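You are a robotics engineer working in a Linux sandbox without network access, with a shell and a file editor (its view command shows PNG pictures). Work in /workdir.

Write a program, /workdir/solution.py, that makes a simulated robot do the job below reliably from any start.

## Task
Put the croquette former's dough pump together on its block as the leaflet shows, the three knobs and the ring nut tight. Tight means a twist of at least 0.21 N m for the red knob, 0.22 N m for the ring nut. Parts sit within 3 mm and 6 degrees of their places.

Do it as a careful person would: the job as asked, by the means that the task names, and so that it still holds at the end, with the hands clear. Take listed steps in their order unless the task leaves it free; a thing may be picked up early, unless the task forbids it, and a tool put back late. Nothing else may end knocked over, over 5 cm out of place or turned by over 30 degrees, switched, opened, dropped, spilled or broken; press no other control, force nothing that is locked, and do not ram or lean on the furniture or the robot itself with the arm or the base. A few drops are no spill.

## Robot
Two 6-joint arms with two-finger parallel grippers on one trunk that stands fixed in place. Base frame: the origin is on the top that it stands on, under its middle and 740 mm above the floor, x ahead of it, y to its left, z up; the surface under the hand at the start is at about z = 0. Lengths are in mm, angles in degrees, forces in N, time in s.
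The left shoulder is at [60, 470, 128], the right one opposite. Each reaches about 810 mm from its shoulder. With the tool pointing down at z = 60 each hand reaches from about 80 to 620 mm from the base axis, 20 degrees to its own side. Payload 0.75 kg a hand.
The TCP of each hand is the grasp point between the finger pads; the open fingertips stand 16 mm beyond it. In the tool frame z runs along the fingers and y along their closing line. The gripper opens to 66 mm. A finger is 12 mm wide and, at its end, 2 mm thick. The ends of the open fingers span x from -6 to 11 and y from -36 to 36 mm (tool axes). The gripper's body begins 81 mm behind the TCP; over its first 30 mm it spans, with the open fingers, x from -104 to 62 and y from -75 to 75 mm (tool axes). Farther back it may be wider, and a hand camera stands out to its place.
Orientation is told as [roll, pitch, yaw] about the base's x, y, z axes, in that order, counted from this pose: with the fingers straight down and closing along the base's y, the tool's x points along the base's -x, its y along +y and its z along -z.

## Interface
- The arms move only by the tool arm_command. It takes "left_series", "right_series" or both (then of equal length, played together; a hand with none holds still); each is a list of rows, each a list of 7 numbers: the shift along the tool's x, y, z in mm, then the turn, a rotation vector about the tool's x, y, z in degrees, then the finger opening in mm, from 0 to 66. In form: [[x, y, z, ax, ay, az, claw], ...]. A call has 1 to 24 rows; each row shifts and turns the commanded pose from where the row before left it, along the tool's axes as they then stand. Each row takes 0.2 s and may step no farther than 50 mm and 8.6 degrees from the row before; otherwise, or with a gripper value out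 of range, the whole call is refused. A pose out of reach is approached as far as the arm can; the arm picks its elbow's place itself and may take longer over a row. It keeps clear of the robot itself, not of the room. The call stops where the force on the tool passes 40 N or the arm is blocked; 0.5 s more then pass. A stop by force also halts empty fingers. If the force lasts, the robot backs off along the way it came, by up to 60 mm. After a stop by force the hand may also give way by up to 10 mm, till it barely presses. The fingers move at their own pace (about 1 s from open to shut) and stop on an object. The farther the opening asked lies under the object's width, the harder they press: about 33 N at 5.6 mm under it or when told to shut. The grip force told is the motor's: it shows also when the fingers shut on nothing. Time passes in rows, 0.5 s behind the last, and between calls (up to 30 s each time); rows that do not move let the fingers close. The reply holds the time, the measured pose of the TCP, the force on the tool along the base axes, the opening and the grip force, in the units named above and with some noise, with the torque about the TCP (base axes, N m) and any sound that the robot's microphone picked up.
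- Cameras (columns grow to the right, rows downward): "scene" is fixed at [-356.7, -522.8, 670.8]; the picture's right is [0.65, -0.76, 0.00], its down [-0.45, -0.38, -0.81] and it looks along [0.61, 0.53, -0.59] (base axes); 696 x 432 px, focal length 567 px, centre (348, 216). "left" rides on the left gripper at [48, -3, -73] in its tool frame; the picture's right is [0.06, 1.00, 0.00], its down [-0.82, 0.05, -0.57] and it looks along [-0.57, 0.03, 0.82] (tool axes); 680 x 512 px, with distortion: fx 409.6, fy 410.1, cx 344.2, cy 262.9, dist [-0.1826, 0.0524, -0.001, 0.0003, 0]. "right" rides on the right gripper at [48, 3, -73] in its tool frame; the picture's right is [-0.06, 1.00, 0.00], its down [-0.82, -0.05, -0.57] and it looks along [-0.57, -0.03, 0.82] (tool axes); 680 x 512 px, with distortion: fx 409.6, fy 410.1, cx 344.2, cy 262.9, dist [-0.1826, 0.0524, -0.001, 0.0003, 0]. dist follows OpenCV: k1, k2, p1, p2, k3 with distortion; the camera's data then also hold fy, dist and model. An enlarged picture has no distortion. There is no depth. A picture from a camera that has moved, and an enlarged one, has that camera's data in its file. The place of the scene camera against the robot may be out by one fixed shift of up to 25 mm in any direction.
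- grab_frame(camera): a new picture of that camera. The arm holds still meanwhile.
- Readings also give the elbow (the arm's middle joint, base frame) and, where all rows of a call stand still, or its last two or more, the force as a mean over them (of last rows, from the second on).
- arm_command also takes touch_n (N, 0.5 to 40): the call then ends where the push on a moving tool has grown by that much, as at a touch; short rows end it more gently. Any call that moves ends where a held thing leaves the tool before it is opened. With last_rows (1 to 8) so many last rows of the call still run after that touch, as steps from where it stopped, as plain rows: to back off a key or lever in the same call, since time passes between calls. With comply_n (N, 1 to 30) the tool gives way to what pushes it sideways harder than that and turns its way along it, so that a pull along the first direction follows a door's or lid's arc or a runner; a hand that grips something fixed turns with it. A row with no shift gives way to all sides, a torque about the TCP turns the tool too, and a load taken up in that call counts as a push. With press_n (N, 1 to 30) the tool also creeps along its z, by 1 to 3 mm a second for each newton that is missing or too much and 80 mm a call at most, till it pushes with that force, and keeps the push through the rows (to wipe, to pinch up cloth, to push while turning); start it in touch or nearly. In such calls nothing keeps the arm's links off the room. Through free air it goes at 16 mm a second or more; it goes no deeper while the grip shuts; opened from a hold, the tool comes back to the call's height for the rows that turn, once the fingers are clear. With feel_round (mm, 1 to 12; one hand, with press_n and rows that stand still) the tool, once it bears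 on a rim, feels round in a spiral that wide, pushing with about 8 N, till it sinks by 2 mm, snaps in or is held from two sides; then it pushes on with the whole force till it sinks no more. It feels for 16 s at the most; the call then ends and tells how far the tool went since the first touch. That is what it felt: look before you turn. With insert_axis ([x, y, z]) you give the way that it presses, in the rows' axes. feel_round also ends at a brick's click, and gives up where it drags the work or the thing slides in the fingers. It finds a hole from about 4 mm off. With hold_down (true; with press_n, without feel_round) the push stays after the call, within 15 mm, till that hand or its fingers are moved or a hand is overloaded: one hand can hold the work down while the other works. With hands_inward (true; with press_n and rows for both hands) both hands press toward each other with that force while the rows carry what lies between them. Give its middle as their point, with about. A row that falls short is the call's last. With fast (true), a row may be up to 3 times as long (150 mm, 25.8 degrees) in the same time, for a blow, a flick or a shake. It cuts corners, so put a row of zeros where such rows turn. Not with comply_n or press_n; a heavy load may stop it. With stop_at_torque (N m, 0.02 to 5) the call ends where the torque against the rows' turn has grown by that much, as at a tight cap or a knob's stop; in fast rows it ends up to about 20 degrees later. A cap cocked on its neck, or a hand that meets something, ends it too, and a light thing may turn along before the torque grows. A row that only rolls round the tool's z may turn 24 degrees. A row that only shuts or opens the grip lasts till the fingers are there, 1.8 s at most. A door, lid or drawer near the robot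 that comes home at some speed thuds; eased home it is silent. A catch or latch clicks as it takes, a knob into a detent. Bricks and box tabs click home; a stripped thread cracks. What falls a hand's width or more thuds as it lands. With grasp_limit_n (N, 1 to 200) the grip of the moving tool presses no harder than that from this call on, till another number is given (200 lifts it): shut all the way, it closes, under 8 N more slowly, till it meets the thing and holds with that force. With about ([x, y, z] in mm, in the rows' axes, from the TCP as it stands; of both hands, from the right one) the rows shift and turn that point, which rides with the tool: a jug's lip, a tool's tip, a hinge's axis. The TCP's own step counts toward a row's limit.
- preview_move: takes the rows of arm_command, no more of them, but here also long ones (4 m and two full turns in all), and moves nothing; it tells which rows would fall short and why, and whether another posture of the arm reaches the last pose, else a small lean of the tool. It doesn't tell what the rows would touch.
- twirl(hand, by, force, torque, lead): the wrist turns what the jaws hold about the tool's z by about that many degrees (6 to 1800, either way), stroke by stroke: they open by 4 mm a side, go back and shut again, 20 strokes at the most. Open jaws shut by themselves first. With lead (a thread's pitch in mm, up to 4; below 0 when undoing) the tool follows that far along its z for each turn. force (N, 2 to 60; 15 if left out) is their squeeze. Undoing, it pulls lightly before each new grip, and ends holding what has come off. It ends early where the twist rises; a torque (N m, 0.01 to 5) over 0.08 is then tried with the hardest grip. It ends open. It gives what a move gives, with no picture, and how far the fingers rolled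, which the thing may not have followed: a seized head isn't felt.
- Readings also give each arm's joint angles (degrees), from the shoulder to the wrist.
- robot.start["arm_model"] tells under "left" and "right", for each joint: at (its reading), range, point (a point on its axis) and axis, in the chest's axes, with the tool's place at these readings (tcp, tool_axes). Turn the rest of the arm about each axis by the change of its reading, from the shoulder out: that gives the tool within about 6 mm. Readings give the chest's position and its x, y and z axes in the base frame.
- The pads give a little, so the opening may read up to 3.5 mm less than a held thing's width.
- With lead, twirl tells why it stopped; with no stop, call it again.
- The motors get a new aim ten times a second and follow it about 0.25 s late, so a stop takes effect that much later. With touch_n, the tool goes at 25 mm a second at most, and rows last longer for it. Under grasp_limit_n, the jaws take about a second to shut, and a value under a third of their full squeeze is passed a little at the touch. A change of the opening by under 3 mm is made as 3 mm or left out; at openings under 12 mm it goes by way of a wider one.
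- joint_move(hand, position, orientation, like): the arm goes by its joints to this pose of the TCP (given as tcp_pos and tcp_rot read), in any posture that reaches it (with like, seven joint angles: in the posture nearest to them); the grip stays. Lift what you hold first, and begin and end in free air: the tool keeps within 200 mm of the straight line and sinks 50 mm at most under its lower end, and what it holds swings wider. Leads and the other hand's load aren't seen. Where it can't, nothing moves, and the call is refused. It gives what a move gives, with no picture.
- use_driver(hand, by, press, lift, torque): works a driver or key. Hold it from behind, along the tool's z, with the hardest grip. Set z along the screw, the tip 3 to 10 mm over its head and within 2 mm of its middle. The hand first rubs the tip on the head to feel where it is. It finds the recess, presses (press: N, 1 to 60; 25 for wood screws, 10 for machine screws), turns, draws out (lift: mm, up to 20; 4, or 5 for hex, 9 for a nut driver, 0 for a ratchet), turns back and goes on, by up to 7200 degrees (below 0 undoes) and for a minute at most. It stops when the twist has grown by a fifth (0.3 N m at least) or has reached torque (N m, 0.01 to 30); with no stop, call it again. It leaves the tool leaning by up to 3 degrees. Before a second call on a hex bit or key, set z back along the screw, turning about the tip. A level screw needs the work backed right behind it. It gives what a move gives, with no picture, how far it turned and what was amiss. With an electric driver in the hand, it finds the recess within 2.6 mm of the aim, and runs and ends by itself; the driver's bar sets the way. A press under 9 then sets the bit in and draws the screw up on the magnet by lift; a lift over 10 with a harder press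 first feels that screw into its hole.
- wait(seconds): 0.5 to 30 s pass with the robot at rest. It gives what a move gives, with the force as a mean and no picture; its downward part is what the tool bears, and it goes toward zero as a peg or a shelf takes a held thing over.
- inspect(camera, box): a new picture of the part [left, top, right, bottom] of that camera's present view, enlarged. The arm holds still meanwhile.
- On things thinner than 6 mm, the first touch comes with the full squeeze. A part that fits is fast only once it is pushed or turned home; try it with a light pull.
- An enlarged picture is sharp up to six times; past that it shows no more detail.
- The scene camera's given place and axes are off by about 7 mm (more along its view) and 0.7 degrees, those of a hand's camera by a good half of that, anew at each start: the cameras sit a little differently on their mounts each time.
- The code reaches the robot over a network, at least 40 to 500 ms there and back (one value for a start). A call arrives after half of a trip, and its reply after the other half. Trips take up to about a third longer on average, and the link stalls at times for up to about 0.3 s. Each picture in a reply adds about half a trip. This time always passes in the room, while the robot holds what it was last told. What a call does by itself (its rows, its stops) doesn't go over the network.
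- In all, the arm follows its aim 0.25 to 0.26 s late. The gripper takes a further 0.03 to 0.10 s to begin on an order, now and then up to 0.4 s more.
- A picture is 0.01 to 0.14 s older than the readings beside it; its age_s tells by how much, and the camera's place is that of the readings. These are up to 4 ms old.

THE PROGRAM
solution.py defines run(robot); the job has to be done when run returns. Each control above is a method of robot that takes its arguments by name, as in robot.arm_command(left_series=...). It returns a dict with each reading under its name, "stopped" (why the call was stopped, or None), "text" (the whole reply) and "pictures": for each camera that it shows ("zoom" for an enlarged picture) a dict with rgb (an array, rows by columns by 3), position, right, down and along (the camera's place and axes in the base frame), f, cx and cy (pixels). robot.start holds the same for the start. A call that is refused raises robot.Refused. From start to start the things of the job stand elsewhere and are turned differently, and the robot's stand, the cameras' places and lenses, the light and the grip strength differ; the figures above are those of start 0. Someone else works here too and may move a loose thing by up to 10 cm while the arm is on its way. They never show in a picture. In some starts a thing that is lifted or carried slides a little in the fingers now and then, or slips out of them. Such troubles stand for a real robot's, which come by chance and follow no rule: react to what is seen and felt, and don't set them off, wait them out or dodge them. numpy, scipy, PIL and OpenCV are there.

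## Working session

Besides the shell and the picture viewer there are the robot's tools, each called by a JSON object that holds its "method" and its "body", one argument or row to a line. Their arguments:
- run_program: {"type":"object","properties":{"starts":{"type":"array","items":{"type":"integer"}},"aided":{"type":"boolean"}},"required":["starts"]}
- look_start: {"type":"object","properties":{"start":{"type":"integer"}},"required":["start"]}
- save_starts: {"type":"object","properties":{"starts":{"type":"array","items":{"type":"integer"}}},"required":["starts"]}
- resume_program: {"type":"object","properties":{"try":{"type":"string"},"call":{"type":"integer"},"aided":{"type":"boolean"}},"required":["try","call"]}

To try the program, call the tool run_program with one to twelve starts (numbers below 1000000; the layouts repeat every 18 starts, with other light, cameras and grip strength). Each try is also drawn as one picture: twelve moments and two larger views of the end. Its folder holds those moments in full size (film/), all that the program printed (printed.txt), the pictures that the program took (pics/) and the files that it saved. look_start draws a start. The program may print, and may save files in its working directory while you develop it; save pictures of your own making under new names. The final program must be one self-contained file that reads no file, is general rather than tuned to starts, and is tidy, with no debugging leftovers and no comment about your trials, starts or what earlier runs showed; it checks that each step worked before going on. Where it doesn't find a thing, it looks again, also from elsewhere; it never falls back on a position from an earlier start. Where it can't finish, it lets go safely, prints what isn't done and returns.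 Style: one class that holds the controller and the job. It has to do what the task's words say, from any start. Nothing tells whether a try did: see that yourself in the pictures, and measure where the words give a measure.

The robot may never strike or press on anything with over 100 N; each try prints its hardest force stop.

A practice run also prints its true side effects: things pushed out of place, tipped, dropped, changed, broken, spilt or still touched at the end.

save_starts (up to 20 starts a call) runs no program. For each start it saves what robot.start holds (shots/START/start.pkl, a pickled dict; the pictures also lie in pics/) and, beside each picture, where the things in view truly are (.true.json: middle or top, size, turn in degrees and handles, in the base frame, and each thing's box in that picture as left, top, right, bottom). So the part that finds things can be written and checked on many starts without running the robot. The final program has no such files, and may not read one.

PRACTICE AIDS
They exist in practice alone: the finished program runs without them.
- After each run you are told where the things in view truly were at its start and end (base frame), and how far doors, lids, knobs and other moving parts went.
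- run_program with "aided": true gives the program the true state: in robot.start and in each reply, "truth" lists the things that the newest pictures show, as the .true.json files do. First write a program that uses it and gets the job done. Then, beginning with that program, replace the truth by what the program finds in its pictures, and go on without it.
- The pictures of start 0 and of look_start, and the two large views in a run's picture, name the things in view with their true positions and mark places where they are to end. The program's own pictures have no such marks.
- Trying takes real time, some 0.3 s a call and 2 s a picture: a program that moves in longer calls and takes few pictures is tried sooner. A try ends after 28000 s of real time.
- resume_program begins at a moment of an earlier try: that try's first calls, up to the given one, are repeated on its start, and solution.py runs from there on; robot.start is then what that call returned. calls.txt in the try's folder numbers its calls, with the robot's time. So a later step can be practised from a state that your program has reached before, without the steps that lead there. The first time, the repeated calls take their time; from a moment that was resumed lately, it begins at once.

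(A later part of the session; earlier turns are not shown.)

```bash
cd /workdir; ls; ls src dev runs; wc -l src/*.py dev/*.py; cat dev/mk.sh
```

```text
__pycache__
dev
pics
runs
shots
solution.py
src
start0
view
dev:
a1.py
a2.py
ba0.py
ba1.pkl
ba1.py
base.py
c1.py
c2.py
c3.py
cams0.pkl
col.py
d1.py
dbg.py
e1.py
e2.py
e3.py
e4.py
f1.py
fake.py
fake2.py
hooks.py
kin.py
lib.py
mk.sh
montage.py
p1.py
p2.py
r1.py
r2.py
r3.py
rect.py
s1.py
show.py
showv.py
t1.py
vis0.py

runs:
002_start0
003_start0
004_start0
004_start3
005_start3
006_start1
006_start2
006_start4
006_start5
007_start0
008_start0

src:
00_head.py
10_geom.py
20_shapes.py
30_models.py
40_vision.py
45_find.py
50_kin.py
55_misc.py
60_arm.py
65_plan.py
70_hand.py
    16 src/00_head.py
    59 src/10_geom.py
    97 src/20_shapes.py
   109 src/30_models.py
   143 src/40_vision.py
    89 src/45_find.py
   146 src/50_kin.py
    10 src/55_misc.py
   182 src/60_arm.py
   174 src/65_plan.py
    92 src/70_hand.py
    20 dev/a1.py
    20 dev/a2.py
    35 dev/ba0.py
    69 dev/ba1.py
    40 dev/base.py
    14 dev/c1.py
    28 dev/c2.py
    39 dev/c3.py
    31 dev/col.py
    25 dev/d1.py
    27 dev/dbg.py
    16 dev/e1.py
    28 dev/e2.py
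    25 dev/e3.py
    84 dev/e4.py
    11 dev/f1.py
    23 dev/fake.py
    17 dev/fake2.py
    62 dev/hooks.py
    33 dev/kin.py
  1206 dev/lib.py
    12 dev/montage.py
    70 dev/p1.py
    27 dev/p2.py
    17 dev/r1.py
    19 dev/r2.py
    17 dev/r3.py
    19 dev/rect.py
    42 dev/s1.py
     3 dev/show.py
     8 dev/showv.py
    13 dev/t1.py
    45 dev/vis0.py
  3262 total
#!/bin/bash
cd /workdir; cat src/[0-9]*.py dev/hooks.py dev/dbg.py > dev/lib.py
if [ -n "$1" ]; then cat src/[0-9]*.py dev/hooks.py "$@" > solution.py; python3 -m py_compile solution.py; fi
```

```bash
cd /workdir; cat src/00_head.py src/10_geom.py src/20_shapes.py src/30_models.py
```

```text
"""Puts the croquette former's dough pump together with two arms and their hand cameras.

Lengths are in mm and angles in degrees. A pose is a 4 x 4 matrix. The motors' readings are
only roughly where the hands are, so each arm is calibrated against the pump block, and every
grasp and insertion is aimed by fitting edge models of the parts to a fresh picture.
"""
from functools import lru_cache
from itertools import product
from types import SimpleNamespace

import cv2
import numpy as np
from numpy.linalg import inv, norm
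from scipy.optimize import least_squares
from scipy.spatial.transform import Rotation


# ---------------------------------------------------------------- poses

FINGERS_DOWN = np.diag([-1.0, 1.0, -1.0])


def pose(position=(0, 0, 0), rotation=np.eye(3)):
    matrix = np.eye(4)
    matrix[:3, :3], matrix[:3, 3] = rotation, position
    return matrix


def turn(vector):
    """The rotation matrix of a rotation vector."""
    return cv2.Rodrigues(np.radians(np.asarray(vector, float)))[0]


def turn_of(rotation):
    """The rotation vector of a rotation matrix."""
    return Rotation.from_matrix(rotation[:3, :3]).as_rotvec(degrees=True)


def upright(position, yaw=0.0):
    return pose(position, turn((0, 0, yaw)))


def hand_pose(position, yaw, pitch=0.0):
    """A tool pose with the fingers down; the hand camera looks toward the yaw."""
    return pose(position, turn((0, 0, yaw)) @ turn((0, pitch, 0)) @ FINGERS_DOWN)


def yaw_of(frame):
    return np.degrees(np.arctan2(-frame[0, 1], frame[1, 1]))


def tilt_of(frame):
    return np.degrees(np.arccos(min(1.0, abs(frame[2, 2]))))


def wrap(angle, period=360.0):
    return (angle + period / 2) % period - period / 2


def apply(frame, points):
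    return np.asarray(points, float) @ frame[:3, :3].T + frame[:3, 3]


def nudged(frame, step):
    """The frame shifted by step[:3] and turned about its origin by step[3:], in outer axes."""
    return pose(frame[:3, 3] + step[:3], turn(step[3:]) @ frame[:3, :3])


def step_between(start, end):
    return np.r_[end[:3, 3] - start[:3, 3], turn_of(end[:3, :3] @ start[:3, :3].T)]


def lifted(frame, height):
    return pose(frame[:3, 3] + (0, 0, height), frame[:3, :3])


# ---------------------------------------------------------------- shapes

CELL = 0.25


def circle(radius, centre=(0, 0), corners=48):
    angle = np.arange(corners) * 2 * np.pi / corners
    return np.c_[np.cos(angle), np.sin(angle)] * radius + centre


def lobed(radius, depth, lobes):
    points = circle(1.0, corners=12 * lobes)
    return points * (radius + depth * np.cos(np.arange(12 * lobes) * np.pi / 6))[:, None]


def rectangle(x0, x1, y0, y1):
    return np.array([(x0, y0), (x1, y0), (x1, y1), (x0, y1)], float)


def hull(*outlines):
    return cv2.convexHull(np.vstack(outlines).astype(np.float32))[:, 0].astype(float)


def ring(outline, z):
    return np.c_[outline, np.full(len(outline), float(z))]


def prism(outline, *heights):
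    return [ring(outline, z) for z in heights]


def lathe(*profile, centre=(0, 0)):
    return [ring(circle(radius, centre), z) for radius, z in profile]


def along_lines(starts, ends, spacing):
    """Evenly spaced points on a chain of straight lines, each with the line's direction."""
    lengths = norm(ends - starts, axis=1) + 1e-9
    reached = np.cumsum(lengths)
    count = max(2, int(round(reached[-1] / spacing)))
    at = (np.arange(count) + 0.5) * reached[-1] / count
    line = np.searchsorted(reached, at)
    direction = (ends - starts)[line] / lengths[line, None]
    return np.c_[ends[line] - direction * (reached[line] - at)[:, None], direction]


def solid(bodies, holes=(), extras=(), spacing=1.5, plain=()):
    """An edge model from stacks of rings: bodies, holes cut in them, extras set on top.

    The rings of a stack rise; its rims are edges, apart from those listed in plain.
    """
    stacks = [*bodies, *holes, *extras]
    corners = np.vstack([r for stack in stacks for r in stack])
    origin = corners[:, :2].min(0) - 2
    relief = np.zeros(((corners[:, :2].max(0) + 2 - origin) / CELL).astype(int), np.float32)
    for group, is_hole in ((bodies, False), (holes, True), (extras, False)):
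        for stack in group:
            layer = np.full_like(relief, 1e3 if is_hole else 0)
            levels = [low + (high - low) * part for low, high in zip(stack, stack[1:])
                      for part in np.linspace(0, 1, 9)]
            for level in levels[::-1] if is_hole else levels:
                cells = np.round((level[:, 1::-1] - origin[::-1]) / CELL * 16).astype(np.int32)
                cv2.fillPoly(layer, [cells], float(level[0, 2]), shift=4)
            relief = np.minimum(relief, layer) if is_hole else np.maximum(relief, layer)
    rims = np.vstack([along_lines(r, np.roll(r, -1, 0), spacing) for stack in stacks
                      for r in stack if not any(r is other for other in plain)])
    shape = SimpleNamespace(origin=origin, spacing=spacing, corners=corners, height=corners[:, 2].max(),
                            relief=cv2.erode(relief, np.ones((3, 3), np.uint8)),
                            walls=[w for stack in (*bodies, *extras) for w in zip(stack, stack[1:])])
    across = np.c_[rims[:, 4], -rims[:, 3], np.zeros(len(rims))]
    sides = [relief_at(shape, rims[:, :3] + side * across) for side in (-0.8, 0.8)]
    shape.rims = rims[np.abs(sides[0] - sides[1]) > 0.2]
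    return shape


def relief_at(shape, points):
    cell = np.round((points[..., :2] - shape.origin) / CELL).astype(int)
    cell = np.clip(cell, 0, np.array(shape.relief.shape) - 1)
    return shape.relief[cell[..., 0], cell[..., 1]]


def edges_seen(shape, eye):
    """The rims and outlines of a shape that an eye in its frame sees: points and directions."""
    edges = [shape.rims]
    for low, high in shape.walls:
        normal = np.cross(np.roll(low, -1, 0) - low, high - low)
        facing = np.einsum('ij,ij->i', normal, eye - low) > 0
        if high[0, 2] - low[0, 2] > 2 * shape.spacing:
            edges += [along_lines(low[i:i + 1], high[i:i + 1], shape.spacing)
                      for i in np.flatnonzero(facing != np.roll(facing, 1))]
    edges = np.vstack(edges)
    ray = eye - edges[:, :3]
    ray /= norm(ray, axis=1)[:, None]
    path = edges[:, None, :3] + ray[:, None] * np.arange(1.0, 1.6 * shape.height + 2, 0.7)[:, None]
    return edges[(relief_at(shape, path) <= np.maximum(path[..., 2], 0)).all(1)]


# ---------------------------------------------------------------- the pump, in its block's frame

BORES = np.array([(0, -20.5), (0, 20.5)])
STUDS = np.array([(50.0, 0.0), (-48.0, 68.0), (-48.0, -68.0)])
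INLET, OUTLET = np.array([-48.0, 0.0]), np.array([38.0, -75.0])
POCKET_Z, BLOCK_Z, STUD_Z, OUTLET_Z = 20.0, 38.0, 55.0, 64.0
PUMP_OUTLINE = hull(*(circle(17, stud) for stud in STUDS), [(-74.1, 0), (21.5, 49.4), (21.5, -49.4)])
HOLDER_HOLES = np.array([(-30.0, 0.0), (30.0, 0.0)])


def block_shape():
    plate = prism(rectangle(-83.7, 75.9, -104.7, 104.7), 0, 3.2)
    body = prism(PUMP_OUTLINE, 3.2, BLOCK_Z)
    lug = prism(hull(circle(21, OUTLET), [(0, -55.6), (34, -31)]), 3.2, BLOCK_Z)
    pockets = [prism(circle(25.8, bore), POCKET_Z, BLOCK_Z) for bore in BORES]
    pockets.append(prism(rectangle(-54.2, 32, -6.15, 6.15), POCKET_Z, BLOCK_Z))
    bores = [prism(circle(5.25, bore), 4, POCKET_Z) for bore in BORES]
    studs = [lathe((4, BLOCK_Z), (4, STUD_Z - 1), (3, STUD_Z), centre=stud) for stud in STUDS]
    outlet = lathe((18.65, BLOCK_Z), (18.65, OUTLET_Z), centre=OUTLET)
    mouth = lathe((13.4, OUTLET_Z - 18), (13.4, OUTLET_Z - 1), (14.4, OUTLET_Z), centre=OUTLET)
    plain = [stack[0] for stack in (plate, body, lug, mouth, *pockets, *bores, *studs)]
    return solid([plate, body, lug, outlet], [*pockets, *bores, mouth], studs, 2.0,
                 plain + [mouth[1], *(stud[1] for stud in studs)])


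def holder_shape():
    return solid([prism(rectangle(-55, 55, -22.5, 22.5), 0, 20)], spacing=2.0)


def shaft_shape(sunk):
    foot = [(5, sunk)] if sunk else [(3.7, 0), (5, 1.3)]
    return solid([lathe(*foot, (5, 45.7), (3.7, 47))], spacing=0.7)


def gear_shape():
    def teeth(shrink):
        flank = [(14.45, 3.6 - shrink), (19.7, 3.2 - shrink), (24.25 - shrink, 1.35 - shrink / 2)]
        tooth = np.array([*((x, -y) for x, y in flank), *flank[::-1], (13.75, 5.7)])
        return np.vstack([tooth @ turn((0, 0, 45 * k))[:2, :2].T for k in range(8)])

    wheel = [ring(teeth(0), 0), ring(teeth(0), 16), ring(teeth(1), 17.5)]
    return solid([wheel, lathe((11, 17.5), (11, 32))], [lathe((5.4, 0), (5.4, 31), (6.4, 32))], spacing=1.0)


def cover_shape():
    holes = [*(circle(11.8, bore) for bore in BORES), *(circle(4.7, stud) for stud in STUDS)]
    holes = [prism(hole - INLET, 0, 8) for hole in holes] + [lathe((11.9, 0), (11.9, 34))]
    return solid([prism(PUMP_OUTLINE - INLET, 0, 8), lathe((13.9, 8), (13.9, 34))], holes, spacing=2.0,
                 plain=[hole[0] for hole in holes])


def knob_shape():
    head = [ring(lobed(radius, 1.1, 6), z) for radius, z in ((14.75, 10.5), (14.75, 21.3), (13.4, 23))]
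    return solid([lathe((8, 0), (8, 10.5)), head], spacing=1.0)


def tube_shape():
    return solid([lathe((12.9, 0), (12.9, 5)), lathe((4.95, 5), (4.95, 46.6), (3.7, 48))],
                 [lathe((3.3, 5), (3.3, 48))], spacing=1.0)


def seal_shape():
    return solid([lathe((12.4, 0), (12.4, 5))], [lathe((5.85, 0), (5.85, 4), (6.65, 5))], spacing=0.8)


def nozzle_shape():
    return solid([lathe((12.8, 0), (12.8, 6)), lathe((18.1, 6), (18.1, 9)),
                  lathe((12.1, 9), (12.1, 25.8), (9.6, 36))], [lathe((7, 0), (7, 36))], spacing=1.0)


def nut_shape():
    return solid([lathe((23.7, 0), (23.7, 15), (22.7, 16))], [lathe((13, 0), (13, 16))], spacing=1.2)


def leaflet_face(across, height):
    """Points on the leaning leaflet, in a frame at the middle of its foot with x away from the reader."""
    across, height = np.broadcast_arrays(across, height)
    return np.stack([0.5 * height, across, height], -1).reshape(-1, 3)


def part_kind(name, shape, colour, count=1, period=0, width=0.0, tips=0.0, contact=0.0, squeeze=200,
              pitch=0.0, showing=None):
    """What there is to know of a kind of part.

    It looks the same after a turn by period. The fingers take it where it is width wide, with their
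    tips that high over its foot and contact of their length on it. pitch is its thread's.
    """
    return SimpleNamespace(name=name, shape=shape, colour=colour, count=count, period=period, width=width,
                           tips=tips, contact=contact, squeeze=squeeze, pitch=pitch, showing=showing or shape,
                           off_centre=0.0 if pitch else 2.5, radius=norm(shape.corners[:, :2], axis=1).max())


BLOCK = block_shape()
HOLDER = part_kind('shaft block', holder_shape(), 'warm', period=180)
SHAFT = part_kind('shaft', shaft_shape(0), 'white', 2, width=10, tips=27, contact=18, showing=shaft_shape(16))
GEAR = part_kind('gear', gear_shape(), 'white', 2, period=45, width=22, tips=20, contact=12)
COVER = part_kind('cover', cover_shape(), None, period=360, width=28, tips=12, contact=20)
KNOB = part_kind('knob', knob_shape(), 'red', 3, period=60, width=30, tips=8, contact=16, pitch=1.25)
TUBE = part_kind('filling tube', tube_shape(), 'warm', width=10, tips=27, contact=18)
SEAL = part_kind('seal', seal_shape(), 'blue', width=25, tips=0.5, contact=4, squeeze=6)
NOZZLE = part_kind('nozzle', nozzle_shape(), 'white', width=24, tips=12, contact=14)
NUT = part_kind('ring nut', nut_shape(), 'warm', width=48, tips=3, contact=12, pitch=2.0)
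ON_TABLE = (HOLDER, GEAR, COVER, KNOB, TUBE, SEAL, NOZZLE, NUT)

# The leaflet's steps: the part, where it goes, the height of its foot there and where it first meets the pump.
STEPS = ((SHAFT, BORES, 4.0, POCKET_Z), (GEAR, BORES, POCKET_Z, 51.0), (COVER, [INLET], BLOCK_Z, STUD_Z),
         (KNOB, STUDS, 46.0, STUD_Z), (TUBE, [OUTLET], 46.0, OUTLET_Z), (SEAL, [OUTLET], 51.0, 94.0),
         (NOZZLE, [OUTLET], 58.0, 94.0), (NUT, [OUTLET], 55.0, 94.0))
```

```bash
cd /workdir; cat src/40_vision.py src/45_find.py
```

```text
# ---------------------------------------------------------------- pictures

def project(view, points):
    """Pixels of points in the frame that view.camera is given in; far off if out of sight."""
    local = (points - view.camera[:3, 3]) @ view.camera[:3, :3]
    depth = np.maximum(local[..., 2], 1e-3)
    x, y = local[..., 0] / depth, local[..., 1] / depth
    r2 = np.minimum(x * x + y * y, 2.5)
    k1, k2, p1, p2, k3 = view.distortion
    gain = 1 + r2 * (k1 + r2 * (k2 + r2 * k3))
    bent = np.stack([x * gain + 2 * p1 * x * y + p2 * (r2 + 2 * x * x),
                     y * gain + 2 * p2 * x * y + p1 * (r2 + 2 * y * y)], -1)
    return np.clip(bent * view.focal + view.centre, -3000, 3000)


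def on_level(view, pixels, z):
    """Where the sight lines through pixels meet the level at height z."""
    flat = (np.asarray(pixels, float).reshape(-1, 1, 2) - view.centre) / view.focal
    flat = cv2.undistortPoints(flat, np.eye(3), view.distortion)[:, 0]
    ray = np.c_[flat, np.ones(len(flat))] @ view.camera[:3, :3].T
    eye = view.camera[:3, 3]
    return eye + ray * ((z - eye[2]) / np.minimum(ray[:, 2:], -1e-3))


def sample(image, pixels):
    """Image values at a two-dimensional array of pixels; zero outside the picture."""
    pixels = pixels.astype(np.float32)
    return cv2.remap(image, pixels[..., 0], pixels[..., 1], cv2.INTER_LINEAR)


def edge_pixels(view, shape, frame, free):
    """The shape's edges that show in the free part of the picture, with pixels and normals."""
    edges = edges_seen(shape, apply(inv(frame), view.camera[:3, 3]))
    pixels = project(view, apply(frame, edges[:, :3]))
    run = project(view, apply(frame, edges[:, :3] + edges[:, 3:])) - pixels
    length = norm(run, axis=1)
    keep = (sample(free, pixels[None])[0] > 0.99) & (length > 0.3 * np.median(length))
    normals = np.c_[-run[keep, 1], run[keep, 0]] / length[keep, None]
    return edges[keep, :3], pixels[keep], normals


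def nearest_edges(view, pixels, normals, reach):
    """How far along each normal a clear edge lies, and its contrast."""
    offsets = np.arange(-reach - 1, reach + 1.01, 0.5)
    line = pixels[:, None] + offsets[:, None] * normals[:, None]
    beside = normals[:, None, ::-1] * (1.5, -1.5)
    profile = sum(sample(view.image, line + side * beside) for side in (-1, 0, 1)) / 3
    slope = norm(profile[:, 2:] - profile[:, :-2], axis=2)
    before, middle, after = slope[:, :-2], slope[:, 1:-1], slope[:, 2:]
    offsets = offsets[2:-2]
    peaks = middle * (middle > before) * (middle >= after)
    best = (np.sqrt(peaks) * np.exp(-(offsets / reach) ** 2)).argmax(1)
    at = np.arange(len(pixels)), best
    bend = np.minimum(before[at] - 2 * middle[at] + after[at], -1e-6)
    return offsets[best] + np.clip(0.25 * (before[at] - after[at]) / bend, -0.5, 0.5), peaks[at]


def fit_shape(view, shape, start, doubt, reaches=(8, 5, 3, 2, 2), free=None, expected=None):
    """Moves a shape from the pose start till its edges lie on the picture's.

    doubt holds how far the pose may be from expected: along and about the outer axes.
    """
    free = view.free if free is None else free
    expected = start if expected is None else expected
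    prior = np.diag(1 / np.asarray(doubt, float) ** 2)
    fit = SimpleNamespace(frame=start, support=0.0, count=0, information=prior)
    for reach in reaches:
        points, pixels, normals = edge_pixels(view, shape, fit.frame, free)
        if len(points) < 12:
            return SimpleNamespace(frame=start, support=0.0, count=0, information=prior)
        offsets, contrast = nearest_edges(view, pixels, normals, reach)
        found = pixels + normals * offsets[:, None]
        trust = np.clip(contrast / view.grain - 1, 0, 3) / 3

        def misfit(frame):
            return np.einsum('ij,ij->i', project(view, apply(frame, points)) - found, normals)

        for _ in range(3):
            error = misfit(fit.frame)
            slopes = np.stack([misfit(nudged(fit.frame, step)) - error for step in 0.01 * np.eye(6)], 1) / 0.01
            weight = trust / (1 + (error / (0.3 * reach)) ** 2) / max(1.0, 0.5 * reach) ** 2
            fit.information = slopes.T @ (slopes * weight[:, None])
            pull = slopes.T @ (weight * error) + prior @ step_between(expected, fit.frame)
            fit.frame = nudged(fit.frame, -np.linalg.solve(fit.information + prior, pull))
        agree = (np.abs(misfit(fit.frame)) < 1.0) & (trust > 0.3)
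        fit.support, fit.count = agree.mean(), int(agree.sum())
    return fit


def edge_field(image, grain, blur):
    """Edge directions as doubled angles, so that light and dark sides count alike."""
    gx, gy = (cv2.Sobel(image, -1, *order, scale=1 / 8) for order in ((1, 0), (0, 1)))
    field = np.dstack([(gx * gx - gy * gy).sum(2), 2 * (gx * gy).sum(2)])
    field /= norm(field, axis=2, keepdims=True) + (2 * grain) ** 2
    return cv2.GaussianBlur(field, (0, 0), blur)


def edge_pattern(pixels, normals, size):
    pattern = np.zeros((*size, 2), np.float32)
    doubled = np.c_[normals[:, 0] ** 2 - normals[:, 1] ** 2, 2 * normals[:, 0] * normals[:, 1]]
    np.add.at(pattern, tuple(np.round(pixels[:, ::-1]).astype(int).T), doubled)
    return pattern


def search_level(view, shape, z, area, yaws, cell=2.0):
    """Likely poses of a shape whose rims at height z lie somewhere in an area of the table."""
    rims = shape.rims[np.abs(shape.rims[:, 2] - z) < 0.1]
    half = int(norm(rims[:, :2], axis=1).max() / cell) + 2
    xs, ys = (np.arange(low - half * cell, high + half * cell, cell) for low, high in area)
    grid = np.dstack([*np.meshgrid(xs, ys), np.full((len(ys), len(xs)), z)])
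    pixels = project(view, grid)
    top = sample(cv2.GaussianBlur(view.image, (0, 0), 0.8), pixels)
    usable = cv2.erode(sample(view.free, pixels), np.ones((5, 5), np.uint8))
    field = edge_field(top, view.grain, 1.2) * usable[..., None]
    found = []
    for yaw in yaws:
        spin = turn((0, 0, yaw))[:2, :2]
        pattern = edge_pattern(rims[:, :2] @ spin.T / cell + half, (rims[:, 4:2:-1] * (1, -1)) @ spin.T,
                               (2 * half + 1,) * 2)
        _, score, _, (column, row) = cv2.minMaxLoc(cv2.matchTemplate(field, pattern, cv2.TM_CCORR))
        found.append((score, upright((xs[column + half], ys[row + half], 0), yaw)))
    return [frame for _, frame in sorted(found, key=lambda entry: -entry[0])]



def seen_from(view, frame):
    """The same view with its camera given in another frame."""
    return SimpleNamespace(**{**vars(view), 'camera': inv(frame) @ view.camera})


def without(free, outlines, margin):
    """The free part of a picture less these outlines and a margin round them."""
    hidden = np.zeros(free.shape, np.uint8)
    for outline in outlines:
        corners = [np.round(outline).astype(np.int32)]
        cv2.polylines(cv2.fillPoly(hidden, corners, 1), corners, True, 1, 2 * margin + 1)
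    return free * (1 - hidden)


def outlines_of(view, shape, frame):
    """Outlines in the picture that together cover a shape."""
    return [hull(project(view, apply(frame, np.vstack(wall)))) for wall in shape.walls]

# ---------------------------------------------------------------- finding things

WORK_AREA = np.array([(0.0, 680.0), (-560.0, 560.0)])
ON_LEVEL = (6, 6, 0.7, 0.2, 0.2, 10)


def area_mask(view, area):
    """The pixels that look at an area of the table."""
    rows, columns = view.free.shape
    spots = on_level(view, np.mgrid[2:columns:4, 2:rows:4].T.reshape(-1, 2), 10.0)[:, :2]
    inside = ((spots > area[:, 0]) & (spots < area[:, 1])).all(1).reshape(rows // 4, -1)
    return cv2.resize(inside.astype(np.float32), (columns, rows), interpolation=cv2.INTER_NEAREST)


def colour_masks(view, table):
    """Which pixels are red, blue, warm or white, judged against the table's own colour."""
    logs = 2 * np.log(view.image + 0.5)
    tones = np.dstack([logs[..., 0] - logs[..., 1], logs[..., 2] - logs[..., 1], logs.max(2)])
    known = tones[table > 0] if table.any() else tones.reshape(-1, 3)
    dull = known[known[:, 2] <= np.percentile(known[:, 2], 70)]
    red, blue, light = np.moveaxis(tones - np.median(dull, axis=0), 2, 0)
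    masks = {'red': (red > 0.6) & (blue > -0.55 * red), 'blue': (blue > 0.3) & (red < -0.05),
             'warm': (blue < -0.27) & (blue < -0.8 * red) & (red > -0.1),
             'white': (light > 0.6) & (np.abs(blue) < 0.3) & (np.abs(red) < 0.25)}
    return {name: mask.astype(np.uint8) for name, mask in masks.items()}


def overlap(first, second):
    """The share that two convex outlines have in common."""
    first, second = np.float32(first), np.float32(second)
    common = cv2.intersectConvexConvex(first, second)[0]
    return common / (cv2.contourArea(first) + cv2.contourArea(second) - common + 1e-6)


def spot_by_colour(view, kind, free, colours):
    """Fits of a kind of part to the patches of its colour; each has a score up to 1."""
    mask = cv2.morphologyEx(colours[kind.colour] * (free > 0), cv2.MORPH_CLOSE, np.ones((3, 3), np.uint8))
    for contour in cv2.findContours(mask, cv2.RETR_EXTERNAL, cv2.CHAIN_APPROX_SIMPLE)[0]:
        patch = hull(contour[:, 0])
        if len(patch) < 5 or cv2.contourArea(np.float32(patch)) < 60:
            continue
        guesses = []
        for yaw in np.arange(0, kind.period or 1, 11.25):
            frame = upright((*on_level(view, middle_of(patch), kind.shape.height / 2)[0, :2], 0), yaw)
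            shown = middle_of(hull(project(view, apply(frame, kind.shape.corners))))
            frame[:2, 3] += np.subtract(*on_level(view, [middle_of(patch), shown], kind.shape.height / 2))[:2]
            guesses.append((overlap(patch, hull(project(view, apply(frame, kind.shape.corners)))), frame))
        best = max(share for share, _ in guesses)
        fits = [fit_shape(view, kind.shape, frame, ON_LEVEL, (5, 3, 2), free)
                for share, frame in guesses if share > max(0.5, best - 0.15)]
        if fits:
            fit = max(fits, key=lambda fit: fit.support)
            fit.score = fit.support * overlap(patch, hull(project(view, apply(fit.frame, kind.shape.corners))))
            yield fit


def middle_of(outline):
    moments = cv2.moments(np.float32(outline))
    return np.array([moments['m10'], moments['m01']]) / (moments['m00'] + 1e-9)


def spot_cover(view, free, area):
    """The clear cover has no colour of its own, so it is found by its outline."""
    view = SimpleNamespace(**{**vars(view), 'free': free})
    for start in search_level(view, COVER.shape, 8.0, area, range(-180, 180, 6), 3.0)[:2]:
        fit = fit_shape(view, COVER.shape, start, ON_LEVEL, (10, 7, 5, 3, 2))
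        fit.score = fit.support * min(1.0, fit.count / 200)
        yield fit


def find_leaflet(views):
    """The frame at the middle of the leaflet's foot: where paper borders on table in the views."""
    across, heights = np.linspace(-200, 200, 17), np.arange(10, 70, 10)[:, None]
    paper = np.r_[leaflet_face(across, 7), leaflet_face([-202, 202], heights)]
    beside = np.r_[leaflet_face(across, 0) - (8, 0, 0), leaflet_face([-218, 218], heights)]
    spots = np.mgrid[440:660:5, -260:300:8, 0:1].reshape(3, -1).T[:, None]
    masks = [cv2.blur(colour_masks(view, area_mask(view, WORK_AREA) * view.free)['white'] * view.free, (5, 5))
             for view in views]
    found = []
    for yaw in np.arange(-18, 19, 2.5):
        spin, score = turn((0, 0, yaw)), 0
        for view, mask in zip(views, masks):
            inner, outer = (project(view, spots + points @ spin.T) for points in (paper, beside))
            score = score + ((sample(mask, inner) - sample(mask, outer)) * sample(view.free, outer)).sum(1)
        found.append((score.max(), upright(spots[score.argmax(), 0], yaw)))
    score, frame = max(found, key=lambda entry: entry[0])
    LOG('leaflet', score, frame[:2, 3], yaw_of(frame))  # dev
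    return frame if score > 8 else None
```

```bash
cd /workdir; cat src/50_kin.py src/55_misc.py src/60_arm.py
```

```text
# ---------------------------------------------------------------- arms

JOINTS = [0, 1, 3, 4, 5, 6]
JOINT_PLAY = np.array([0.22, 0.7, 0.35, 0.15, 0.15, 0.33])
WAIST_LIMIT = 75.0
FINGERTIPS = 16.0


def read_pose(reply, hand):
    angles = Rotation.from_euler('xyz', reply[f'{hand}_tcp_rot'], degrees=True)
    return pose(reply[f'{hand}_tcp_pos'], angles.as_matrix() @ FINGERS_DOWN)


def picture_pose(picture):
    axes = np.c_[picture['right'], picture['down'], picture['along']]
    return pose(picture['position'], Rotation.from_matrix(axes).as_matrix())


def arm_chain(start, hand):
    """The joint axes and the tool of an arm at its first readings, in the base frame."""
    model = start['arm_model'][hand]
    chest = np.round(start['chest position'])
    points, axes = np.array(model['point'])[JOINTS] + chest, np.array(model['axis'])[JOINTS]
    tool = pose(model['tcp'] + chest, Rotation.from_matrix(np.transpose(model['tool_axes'])).as_matrix())
    return SimpleNamespace(at=np.array(model['at'])[JOINTS], limits=np.array(model['range'])[JOINTS],
                           points=points, axes=axes / norm(axes, axis=1)[:, None], tool=tool,
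                           shoulder=points[1], wrist=apply(inv(tool), points[4]),
                           span=norm(points[2] - points[1]) + norm(points[4] - points[2]))


def forward(chain, angles):
    """The tool's pose at these joint angles, and the joints' points and axes."""
    frame, points, axes = np.eye(4), [], []
    for point, axis, angle in zip(chain.points, chain.axes, angles - chain.at):
        points.append(apply(frame, point))
        axes.append(frame[:3, :3] @ axis)
        spin = turn(axis * angle)
        frame = frame @ pose(point - spin @ point, spin)
    return frame @ chain.tool, np.array(points), np.array(axes)


def solve_angles(chain, goal, angles):
    """The joint angles near these that put the tool at the goal, or None."""
    angles = np.array(angles, float)
    for _ in range(40):
        tool, points, axes = forward(chain, angles)
        slopes = np.r_[np.radians(np.cross(axes, tool[:3, 3] - points).T), axes.T]
        step = np.linalg.lstsq(slopes, step_between(tool, goal), rcond=None)[0]
        angles += step * min(1.0, 12 / (np.abs(step).max() + 1e-9))
        if np.abs(step).max() < 0.01:
            return angles
    return None


def bearing_of(chain, point):
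    return np.degrees(np.arctan2(point[1] - chain.shoulder[1], point[0] - chain.shoulder[0]))


def spare_reach(chain, tool):
    """How much farther the wrist could go: away from the shoulder, and round toward the trunk."""
    wrist = apply(tool, chain.wrist)
    swing = np.radians(WAIST_LIMIT - abs(bearing_of(chain, wrist)))
    return np.array([chain.span - norm(wrist - chain.shoulder), swing * norm((wrist - chain.shoulder)[:2])])


def within_reach(chain, tool, spare=6.0):
    """The pose, leant as far as it takes to bring the wrist into its range."""
    bearing = bearing_of(chain, tool[:3, 3])
    for _ in range(90):
        outward, sideways = spare_reach(chain, tool) < spare
        if not outward and not sideways:
            break
        lean = turn((0, 0, bearing)) @ (0.5 * sideways * np.sign(bearing), -0.5 * outward, 0)
        tool = nudged(tool, np.r_[0, 0, 0, lean])
    return tool


def to_polar(chain, tool):
    """The wrist's bearing and distance from the arm's base, then the tool's height, yaw and lean."""
    wrist = apply(tool, chain.wrist)
    bearing = bearing_of(chain, wrist)
    rotation = turn((0, 0, -bearing)) @ tool[:3, :3] @ FINGERS_DOWN
    axis = np.array([-rotation[1, 2], rotation[0, 2], 0])
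    lean = axis / (norm(axis) + 1e-12) * np.degrees(np.arctan2(norm(axis), rotation[2, 2]))
    return np.r_[bearing, norm((wrist - chain.shoulder)[:2]), tool[2, 3],
                 yaw_of(turn(-lean) @ rotation), lean[:2]]


def from_polar(chain, polar):
    bearing, distance, height, yaw, *lean = polar
    rotation = turn((*lean, 0)) @ turn((0, 0, yaw)) @ FINGERS_DOWN
    hand = pose((*((distance, 0) - (rotation @ chain.wrist)[:2]), height), rotation)
    return upright((*chain.shoulder[:2], 0), bearing) @ hand


def sweep(chain, start, goal, stride):
    """Poses on the way round the arm's base from start to goal, slowing toward the end."""
    first, last = to_polar(chain, start), to_polar(chain, goal)
    change = last - first
    length = max(norm([np.radians(change[0]) * max(first[1], last[1]), *change[1:3]]),
                 6 * norm([change[0] + change[3], *change[4:]]))
    count = int(length / stride) + 1
    weights = np.r_[0.6, np.ones(count - 1), 0.5, 0.2] if length > 4 else np.ones(count)
    parts = np.cumsum(weights) / weights.sum()
    return [within_reach(chain, from_polar(chain, first + change * part), (2, -6)) for part in parts]


def grasp_pose(kind, frame, yaw, pitch):
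    """The tool pose that has a standing part between the pads."""
    pad = np.array([kind.off_centre + 2 * abs(np.sin(np.radians(pitch))), 0, FINGERTIPS - kind.contact / 2])
    tool = hand_pose((0, 0, 0), yaw, pitch)
    lowest = apply(tool, [(-1, 0, FINGERTIPS - 1), (8.6, 0, FINGERTIPS)])[:, 2].min()
    tool[:3, 3] = *(frame[:2, 3] - apply(tool, pad)[:2]), frame[2, 3] + kind.tips - lowest
    return tool


def hand_clearance(tool, opening, points):
    """The least distance of the fingers, camera and gripper body from these points and the table."""
    def box(*gaps):
        return (norm(np.maximum(gaps, 0), axis=0) + np.minimum(np.max(gaps, axis=0), 0)).min()

    x, y, z = apply(inv(tool), points).T
    beside, back = np.abs(y) - opening / 2, np.clip(FINGERTIPS - z, 0, 70)
    thickness = np.where(back < 40, 2 + 0.45 * back, 42)
    low_corners = [(x_end, y_end, z_end) for x_end, z_end, half in ((-104, -81, 75), (75, -55, 25))
                   for y_end in (-half, half)]
    return min(box(np.abs(x - 3) - 7 - 0.2 * back, np.maximum(-beside, beside - thickness), z - FINGERTIPS),
               box(np.abs(x - 50) - 25, np.abs(y) - 25, z + 55),
               box(np.abs(x + 21) - 83, np.abs(y) - 75, z + 81),
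               apply(tool, low_corners)[:, 2].min() - 8)


def load_clearance(shape, frame, points):
    """The least distance of a carried part from these points."""
    local, sides = apply(inv(frame), points), circle(1.0, corners=16).T
    outside = (local[:, :2] @ sides - (shape.corners[:, :2] @ sides).max(0)).max(1)
    return np.maximum(outside, np.abs(local[:, 2] - shape.height / 2) - shape.height / 2).min()


def finger_shadow(opening, side):
    """The outline of a finger and its carriage as the hand camera sees it, in the tool's frame."""
    corners = np.array([(8.6, 0, 15.5), (8.6, 2, 15.5), (18.5, 20, -30), (18.5, 110, -30), (-30, 110, -51),
                        (-30, 0, -51), (-13.5, 0, -51), (-0.8, 0, 14.5)])
    corners = (corners + (0, opening / 2, 0)) * (1, side, 1)
    return along_lines(corners, np.roll(corners, -1, 0), 2.0)[:, :3]


def fell_short(reply):
    return bool(reply['stopped']) or 'out of reach' in reply['text']


WIDEST = 66.0
PITCHES = (0, -7, 7, -14, 14, -21, 21, -28, 28, -35, 35, 42)
SURVEY = (((190, 210, 340), 50, 30), ((410, 280, 340), -30, 0), ((270, 400, 340), -120, 30), ((330, 130, 340), -175, 30))


class Setback(Exception):
    """A step did not work; it may be tried again."""


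class PumpJob:
    """The controller of both arms and the job that they do."""

    def __init__(self, robot):
        self.robot = robot
        self.arms = [self.new_arm(name, side) for name, side in (('left', 1), ('right', -1))]
        self.take_readings(robot.start)
        for arm in self.arms:
            arm.command = arm.angles + arm.sag
        self.block, self.leaflet = None, None
        self.sightings, self.parts = [], []

    # ------------------------------------------------------------ readings and moves

    def new_arm(self, name, side):
        start = self.robot.start
        picture = start['pictures'][name]
        mount = inv(read_pose(start, name)) @ picture_pose(picture)
        return SimpleNamespace(name=name, side=side, chain=arm_chain(start, name), given_mount=mount,
                               mount=mount, distortion=np.array(picture['dist'], float), offsets=np.zeros(6),
                               sag=np.array([0, -0.8, -0.3, 0, 0, 0]), opening=WIDEST, held=None, parked=False)

    def take_readings(self, reply):
        for arm in self.arms:
            rough = np.array(reply[f'{arm.name}_joint angles'])[JOINTS]
            fine = solve_angles(arm.chain, read_pose(reply, arm.name), rough)
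            arm.angles = rough if fine is None or np.abs(fine - rough).max() > 2 else fine
            arm.tool = forward(arm.chain, arm.angles + arm.offsets)[0]
            arm.width = reply[f'{arm.name}_gripper_width']
        return reply

    def play(self, arm, rows, **options):
        """Plays rows on one arm; the reply is that of the last call, or of one that fell short."""
        for first in range(0, len(rows), 24):
            series = [[*map(float, row), float(arm.opening)] for row in rows[first:first + 24]]
            reply = self.take_readings(self.robot.arm_command(**{f'{arm.name}_series': series}, **options))
            if fell_short(reply):
                break
        return reply

    @staticmethod
    def poses_through(arm, goals, stride):
        return [tool for leg in zip((arm.tool, *goals), goals) for tool in sweep(arm.chain, *leg, stride)]

    @staticmethod
    def joint_path(arm, poses):
        """The joint readings at which the tool passes these poses, or None if it can't."""
        path, angles = [], arm.angles + arm.offsets
        low, high = arm.chain.limits.T
        for tool in poses:
            angles = solve_angles(arm.chain, tool, angles)
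            if angles is None or (angles - arm.offsets < low + 2).any() or (angles - arm.offsets > high - 2).any():
                return None
            path.append(angles - arm.offsets)
        return path

    def rows_along(self, arm, path):
        """Rows that lead the joints along a path against their sag and friction; the last aim too."""
        lead = np.clip(arm.command - arm.angles - arm.sag, -JOINT_PLAY, JOINT_PLAY)
        rows, passed, command = [], arm.angles, arm.command
        for angles in path:
            moving = np.abs(angles - passed) > 0.03
            lead = np.where(moving, np.sign(angles - passed) * JOINT_PLAY, lead)
            passed = np.where(moving, angles, passed)
            aim = passed + arm.sag + lead
            whole = inv(forward(arm.chain, command)[0]) @ forward(arm.chain, aim)[0]
            count = int(max(norm(whole[:3, 3]) / 47, norm(turn_of(whole)) / 8.1)) + 1
            aims = [forward(arm.chain, between)[0] for between in np.linspace(command, aim, count + 1)]
            rows += [step_between(np.eye(4), inv(a) @ b) for a, b in zip(aims, aims[1:])]
            command = aim
        return rows, command, lead

    def move(self, arm, *goals, stride=40.0, free=True, **options):
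        """Moves the tool through the goals; free means that it is to touch nothing."""
        path = self.joint_path(arm, self.poses_through(arm, goals, stride))
        if path is None:
            raise Setback(f'the {arm.name} arm cannot get there')
        rows, arm.command, lead = self.rows_along(arm, path)
        arm.parked = False
        reply = self.play(arm, rows + [np.zeros(6)], **options)
        LOG('move', arm.name, arm.tool[:3, 3], 'err', step_between(goals[-1], arm.tool), 'F', reply[arm.name + '_force'], 'w', arm.width, reply['stopped'] or '', reply['text'] if fell_short(reply) else '')  # dev
        if fell_short(reply):
            arm.command = arm.angles + arm.sag
            if free:
                raise Setback(f'the {arm.name} arm was held up on its way')
        elif free:
            arm.sag = arm.command - arm.angles - lead
        return reply

    def settle(self, arm, goal, point=(0, 0, FINGERTIPS), within=0.6):
        """Trims the pose till a point of the tool is close to where the goal has it."""
        for _ in range(4):
            miss = apply(goal, point) - apply(arm.tool, point)
            if norm(miss * (1, 1, 0.6)) < within and norm(step_between(goal, arm.tool)[3:]) < 0.7:
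                break
            self.move(arm, goal, stride=10)

    # ------------------------------------------------------------ looking

    def look(self, arm):
        """A fresh picture from a hand, with what is needed to measure in it."""
        picture = self.robot.grab_frame(camera=arm.name)['pictures'][arm.name]
        image = cv2.GaussianBlur(np.sqrt(picture['rgb'].astype(np.float32)), (0, 0), 0.7)
        view = SimpleNamespace(arm=arm, angles=arm.angles, image=image, camera=arm.mount,
                               focal=np.array([picture['f'], picture['fy']]), distortion=arm.distortion,
                               centre=np.array([picture['cx'], picture['cy']]) - 0.5,
                               grain=max(0.03, 0.7 * np.median(norm(image[:170, 2:] - image[:170, :-2], axis=2))))
        fingers = [project(view, finger_shadow(arm.width, side)) for side in (-1, 1)]
        view.free = without(np.pad(np.ones(np.array(image.shape[:2]) - 8, np.float32), 4), fingers, 7)
        view.camera = arm.tool @ arm.mount
        view.rgb = picture['rgb']  # dev
        SAVE(self, view)  # dev
        return view

    def aimed_at(self, arm, point, distance, yaw, pitch=0.0):
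        """A tool pose whose camera has the point a little ahead of the fingertips."""
        tool = hand_pose((0, 0, 0), yaw, pitch)
        sight = turn((0, -20, 0)) @ (0, 0, distance)
        return within_reach(arm.chain, pose(point - apply(tool, arm.mount[:3, 3] + sight), tool[:3, :3]))

    def sight_block(self, view):
        """Looks for the bare block in a view and, if it shows, calibrates with it."""
        if self.block is None:
            area, yaws = ((150, 450), (-200, 200)), range(-180, 180, 5)
        else:
            area = self.block[:2, 3:] + (-50, 50)
            yaws = yaw_of(self.block) + np.array([-8, -4, 0, 4, 8])
        starts = search_level(view, BLOCK, BLOCK_Z, area, yaws)[:2]
        fits = [fit_shape(view, BLOCK, start, (30, 30, 30, 6, 6, 6), (14, 10, 7, 5, 3, 2, 2))
                for start in starts]
        fit = max(fits, key=lambda fit: fit.count)
        LOG('block', view.arm.name, round(fit.support, 2), fit.count, step_between(np.eye(4), fit.frame))  # dev
        if fit.support < 0.6 or fit.count < 150:
            return False
        spread = 4 * inv(fit.information + 1e-6 * np.eye(6)) + np.diag([0.4] * 3 + [0.08] * 3) ** 2
        self.sightings.append(SimpleNamespace(arm=view.arm, angles=view.angles, block=inv(view.camera) @ fit.frame,
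                                              weight=inv(np.linalg.cholesky(spread))))
        self.calibrate(fit.frame if self.block is None else self.block)
        return True

    def calibrate(self, block):
        """Finds the joint offsets, camera mounts and block pose that explain all sightings best."""
        doubt = np.tile([2.0] * 6 + [4.0] * 3 + [0.4] * 3, 2)

        def misfit(values):
            self.block = upright((*values[:2], 0), values[2])
            for arm, own in zip(self.arms, values[3:].reshape(2, 12)):
                arm.offsets, arm.mount = own[:6], nudged(arm.given_mount, own[6:])
            return np.r_[values[3:] / doubt, *(
                seen.weight @ step_between(self.block, self.camera_at(seen.arm, seen.angles) @ seen.block)
                for seen in self.sightings)]

        known = [np.r_[arm.offsets, step_between(arm.given_mount, arm.mount)] for arm in self.arms]
        best = least_squares(misfit, np.r_[block[:2, 3], yaw_of(block), *known], x_scale='jac', ftol=1e-3)
        misfit(best.x)
        LOG('calib', best.x, 'rms', np.sqrt(np.mean(best.fun[24:] ** 2)).round(2))  # dev
        for arm in self.arms:
            arm.tool = forward(arm.chain, arm.angles + arm.offsets)[0]

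    @staticmethod
    def camera_at(arm, angles):
        return forward(arm.chain, angles + arm.offsets)[0] @ arm.mount

    def look_round(self, arm, poses):
        views = []
        for (x, y, z), yaw, pitch in poses:
            self.move(arm, hand_pose((x, y * arm.side, z), yaw * arm.side, pitch))
            views.append(self.look(arm))
        return views

    def gauge_arm(self, arm):
        """Looks at the block from several sides."""
        for turned, pitch, distance in ((-70, 0, 230), (-35, -35, 290), (0, 0, 170), (25, -15, 240), (65, 0, 220)):
            centre = apply(self.block, (0, 20 * arm.side, 30))
            yaw = bearing_of(arm.chain, centre) + turned * arm.side
            self.move(arm, self.aimed_at(arm, centre, distance, yaw, pitch))
            self.sight_block(self.look(arm))
```

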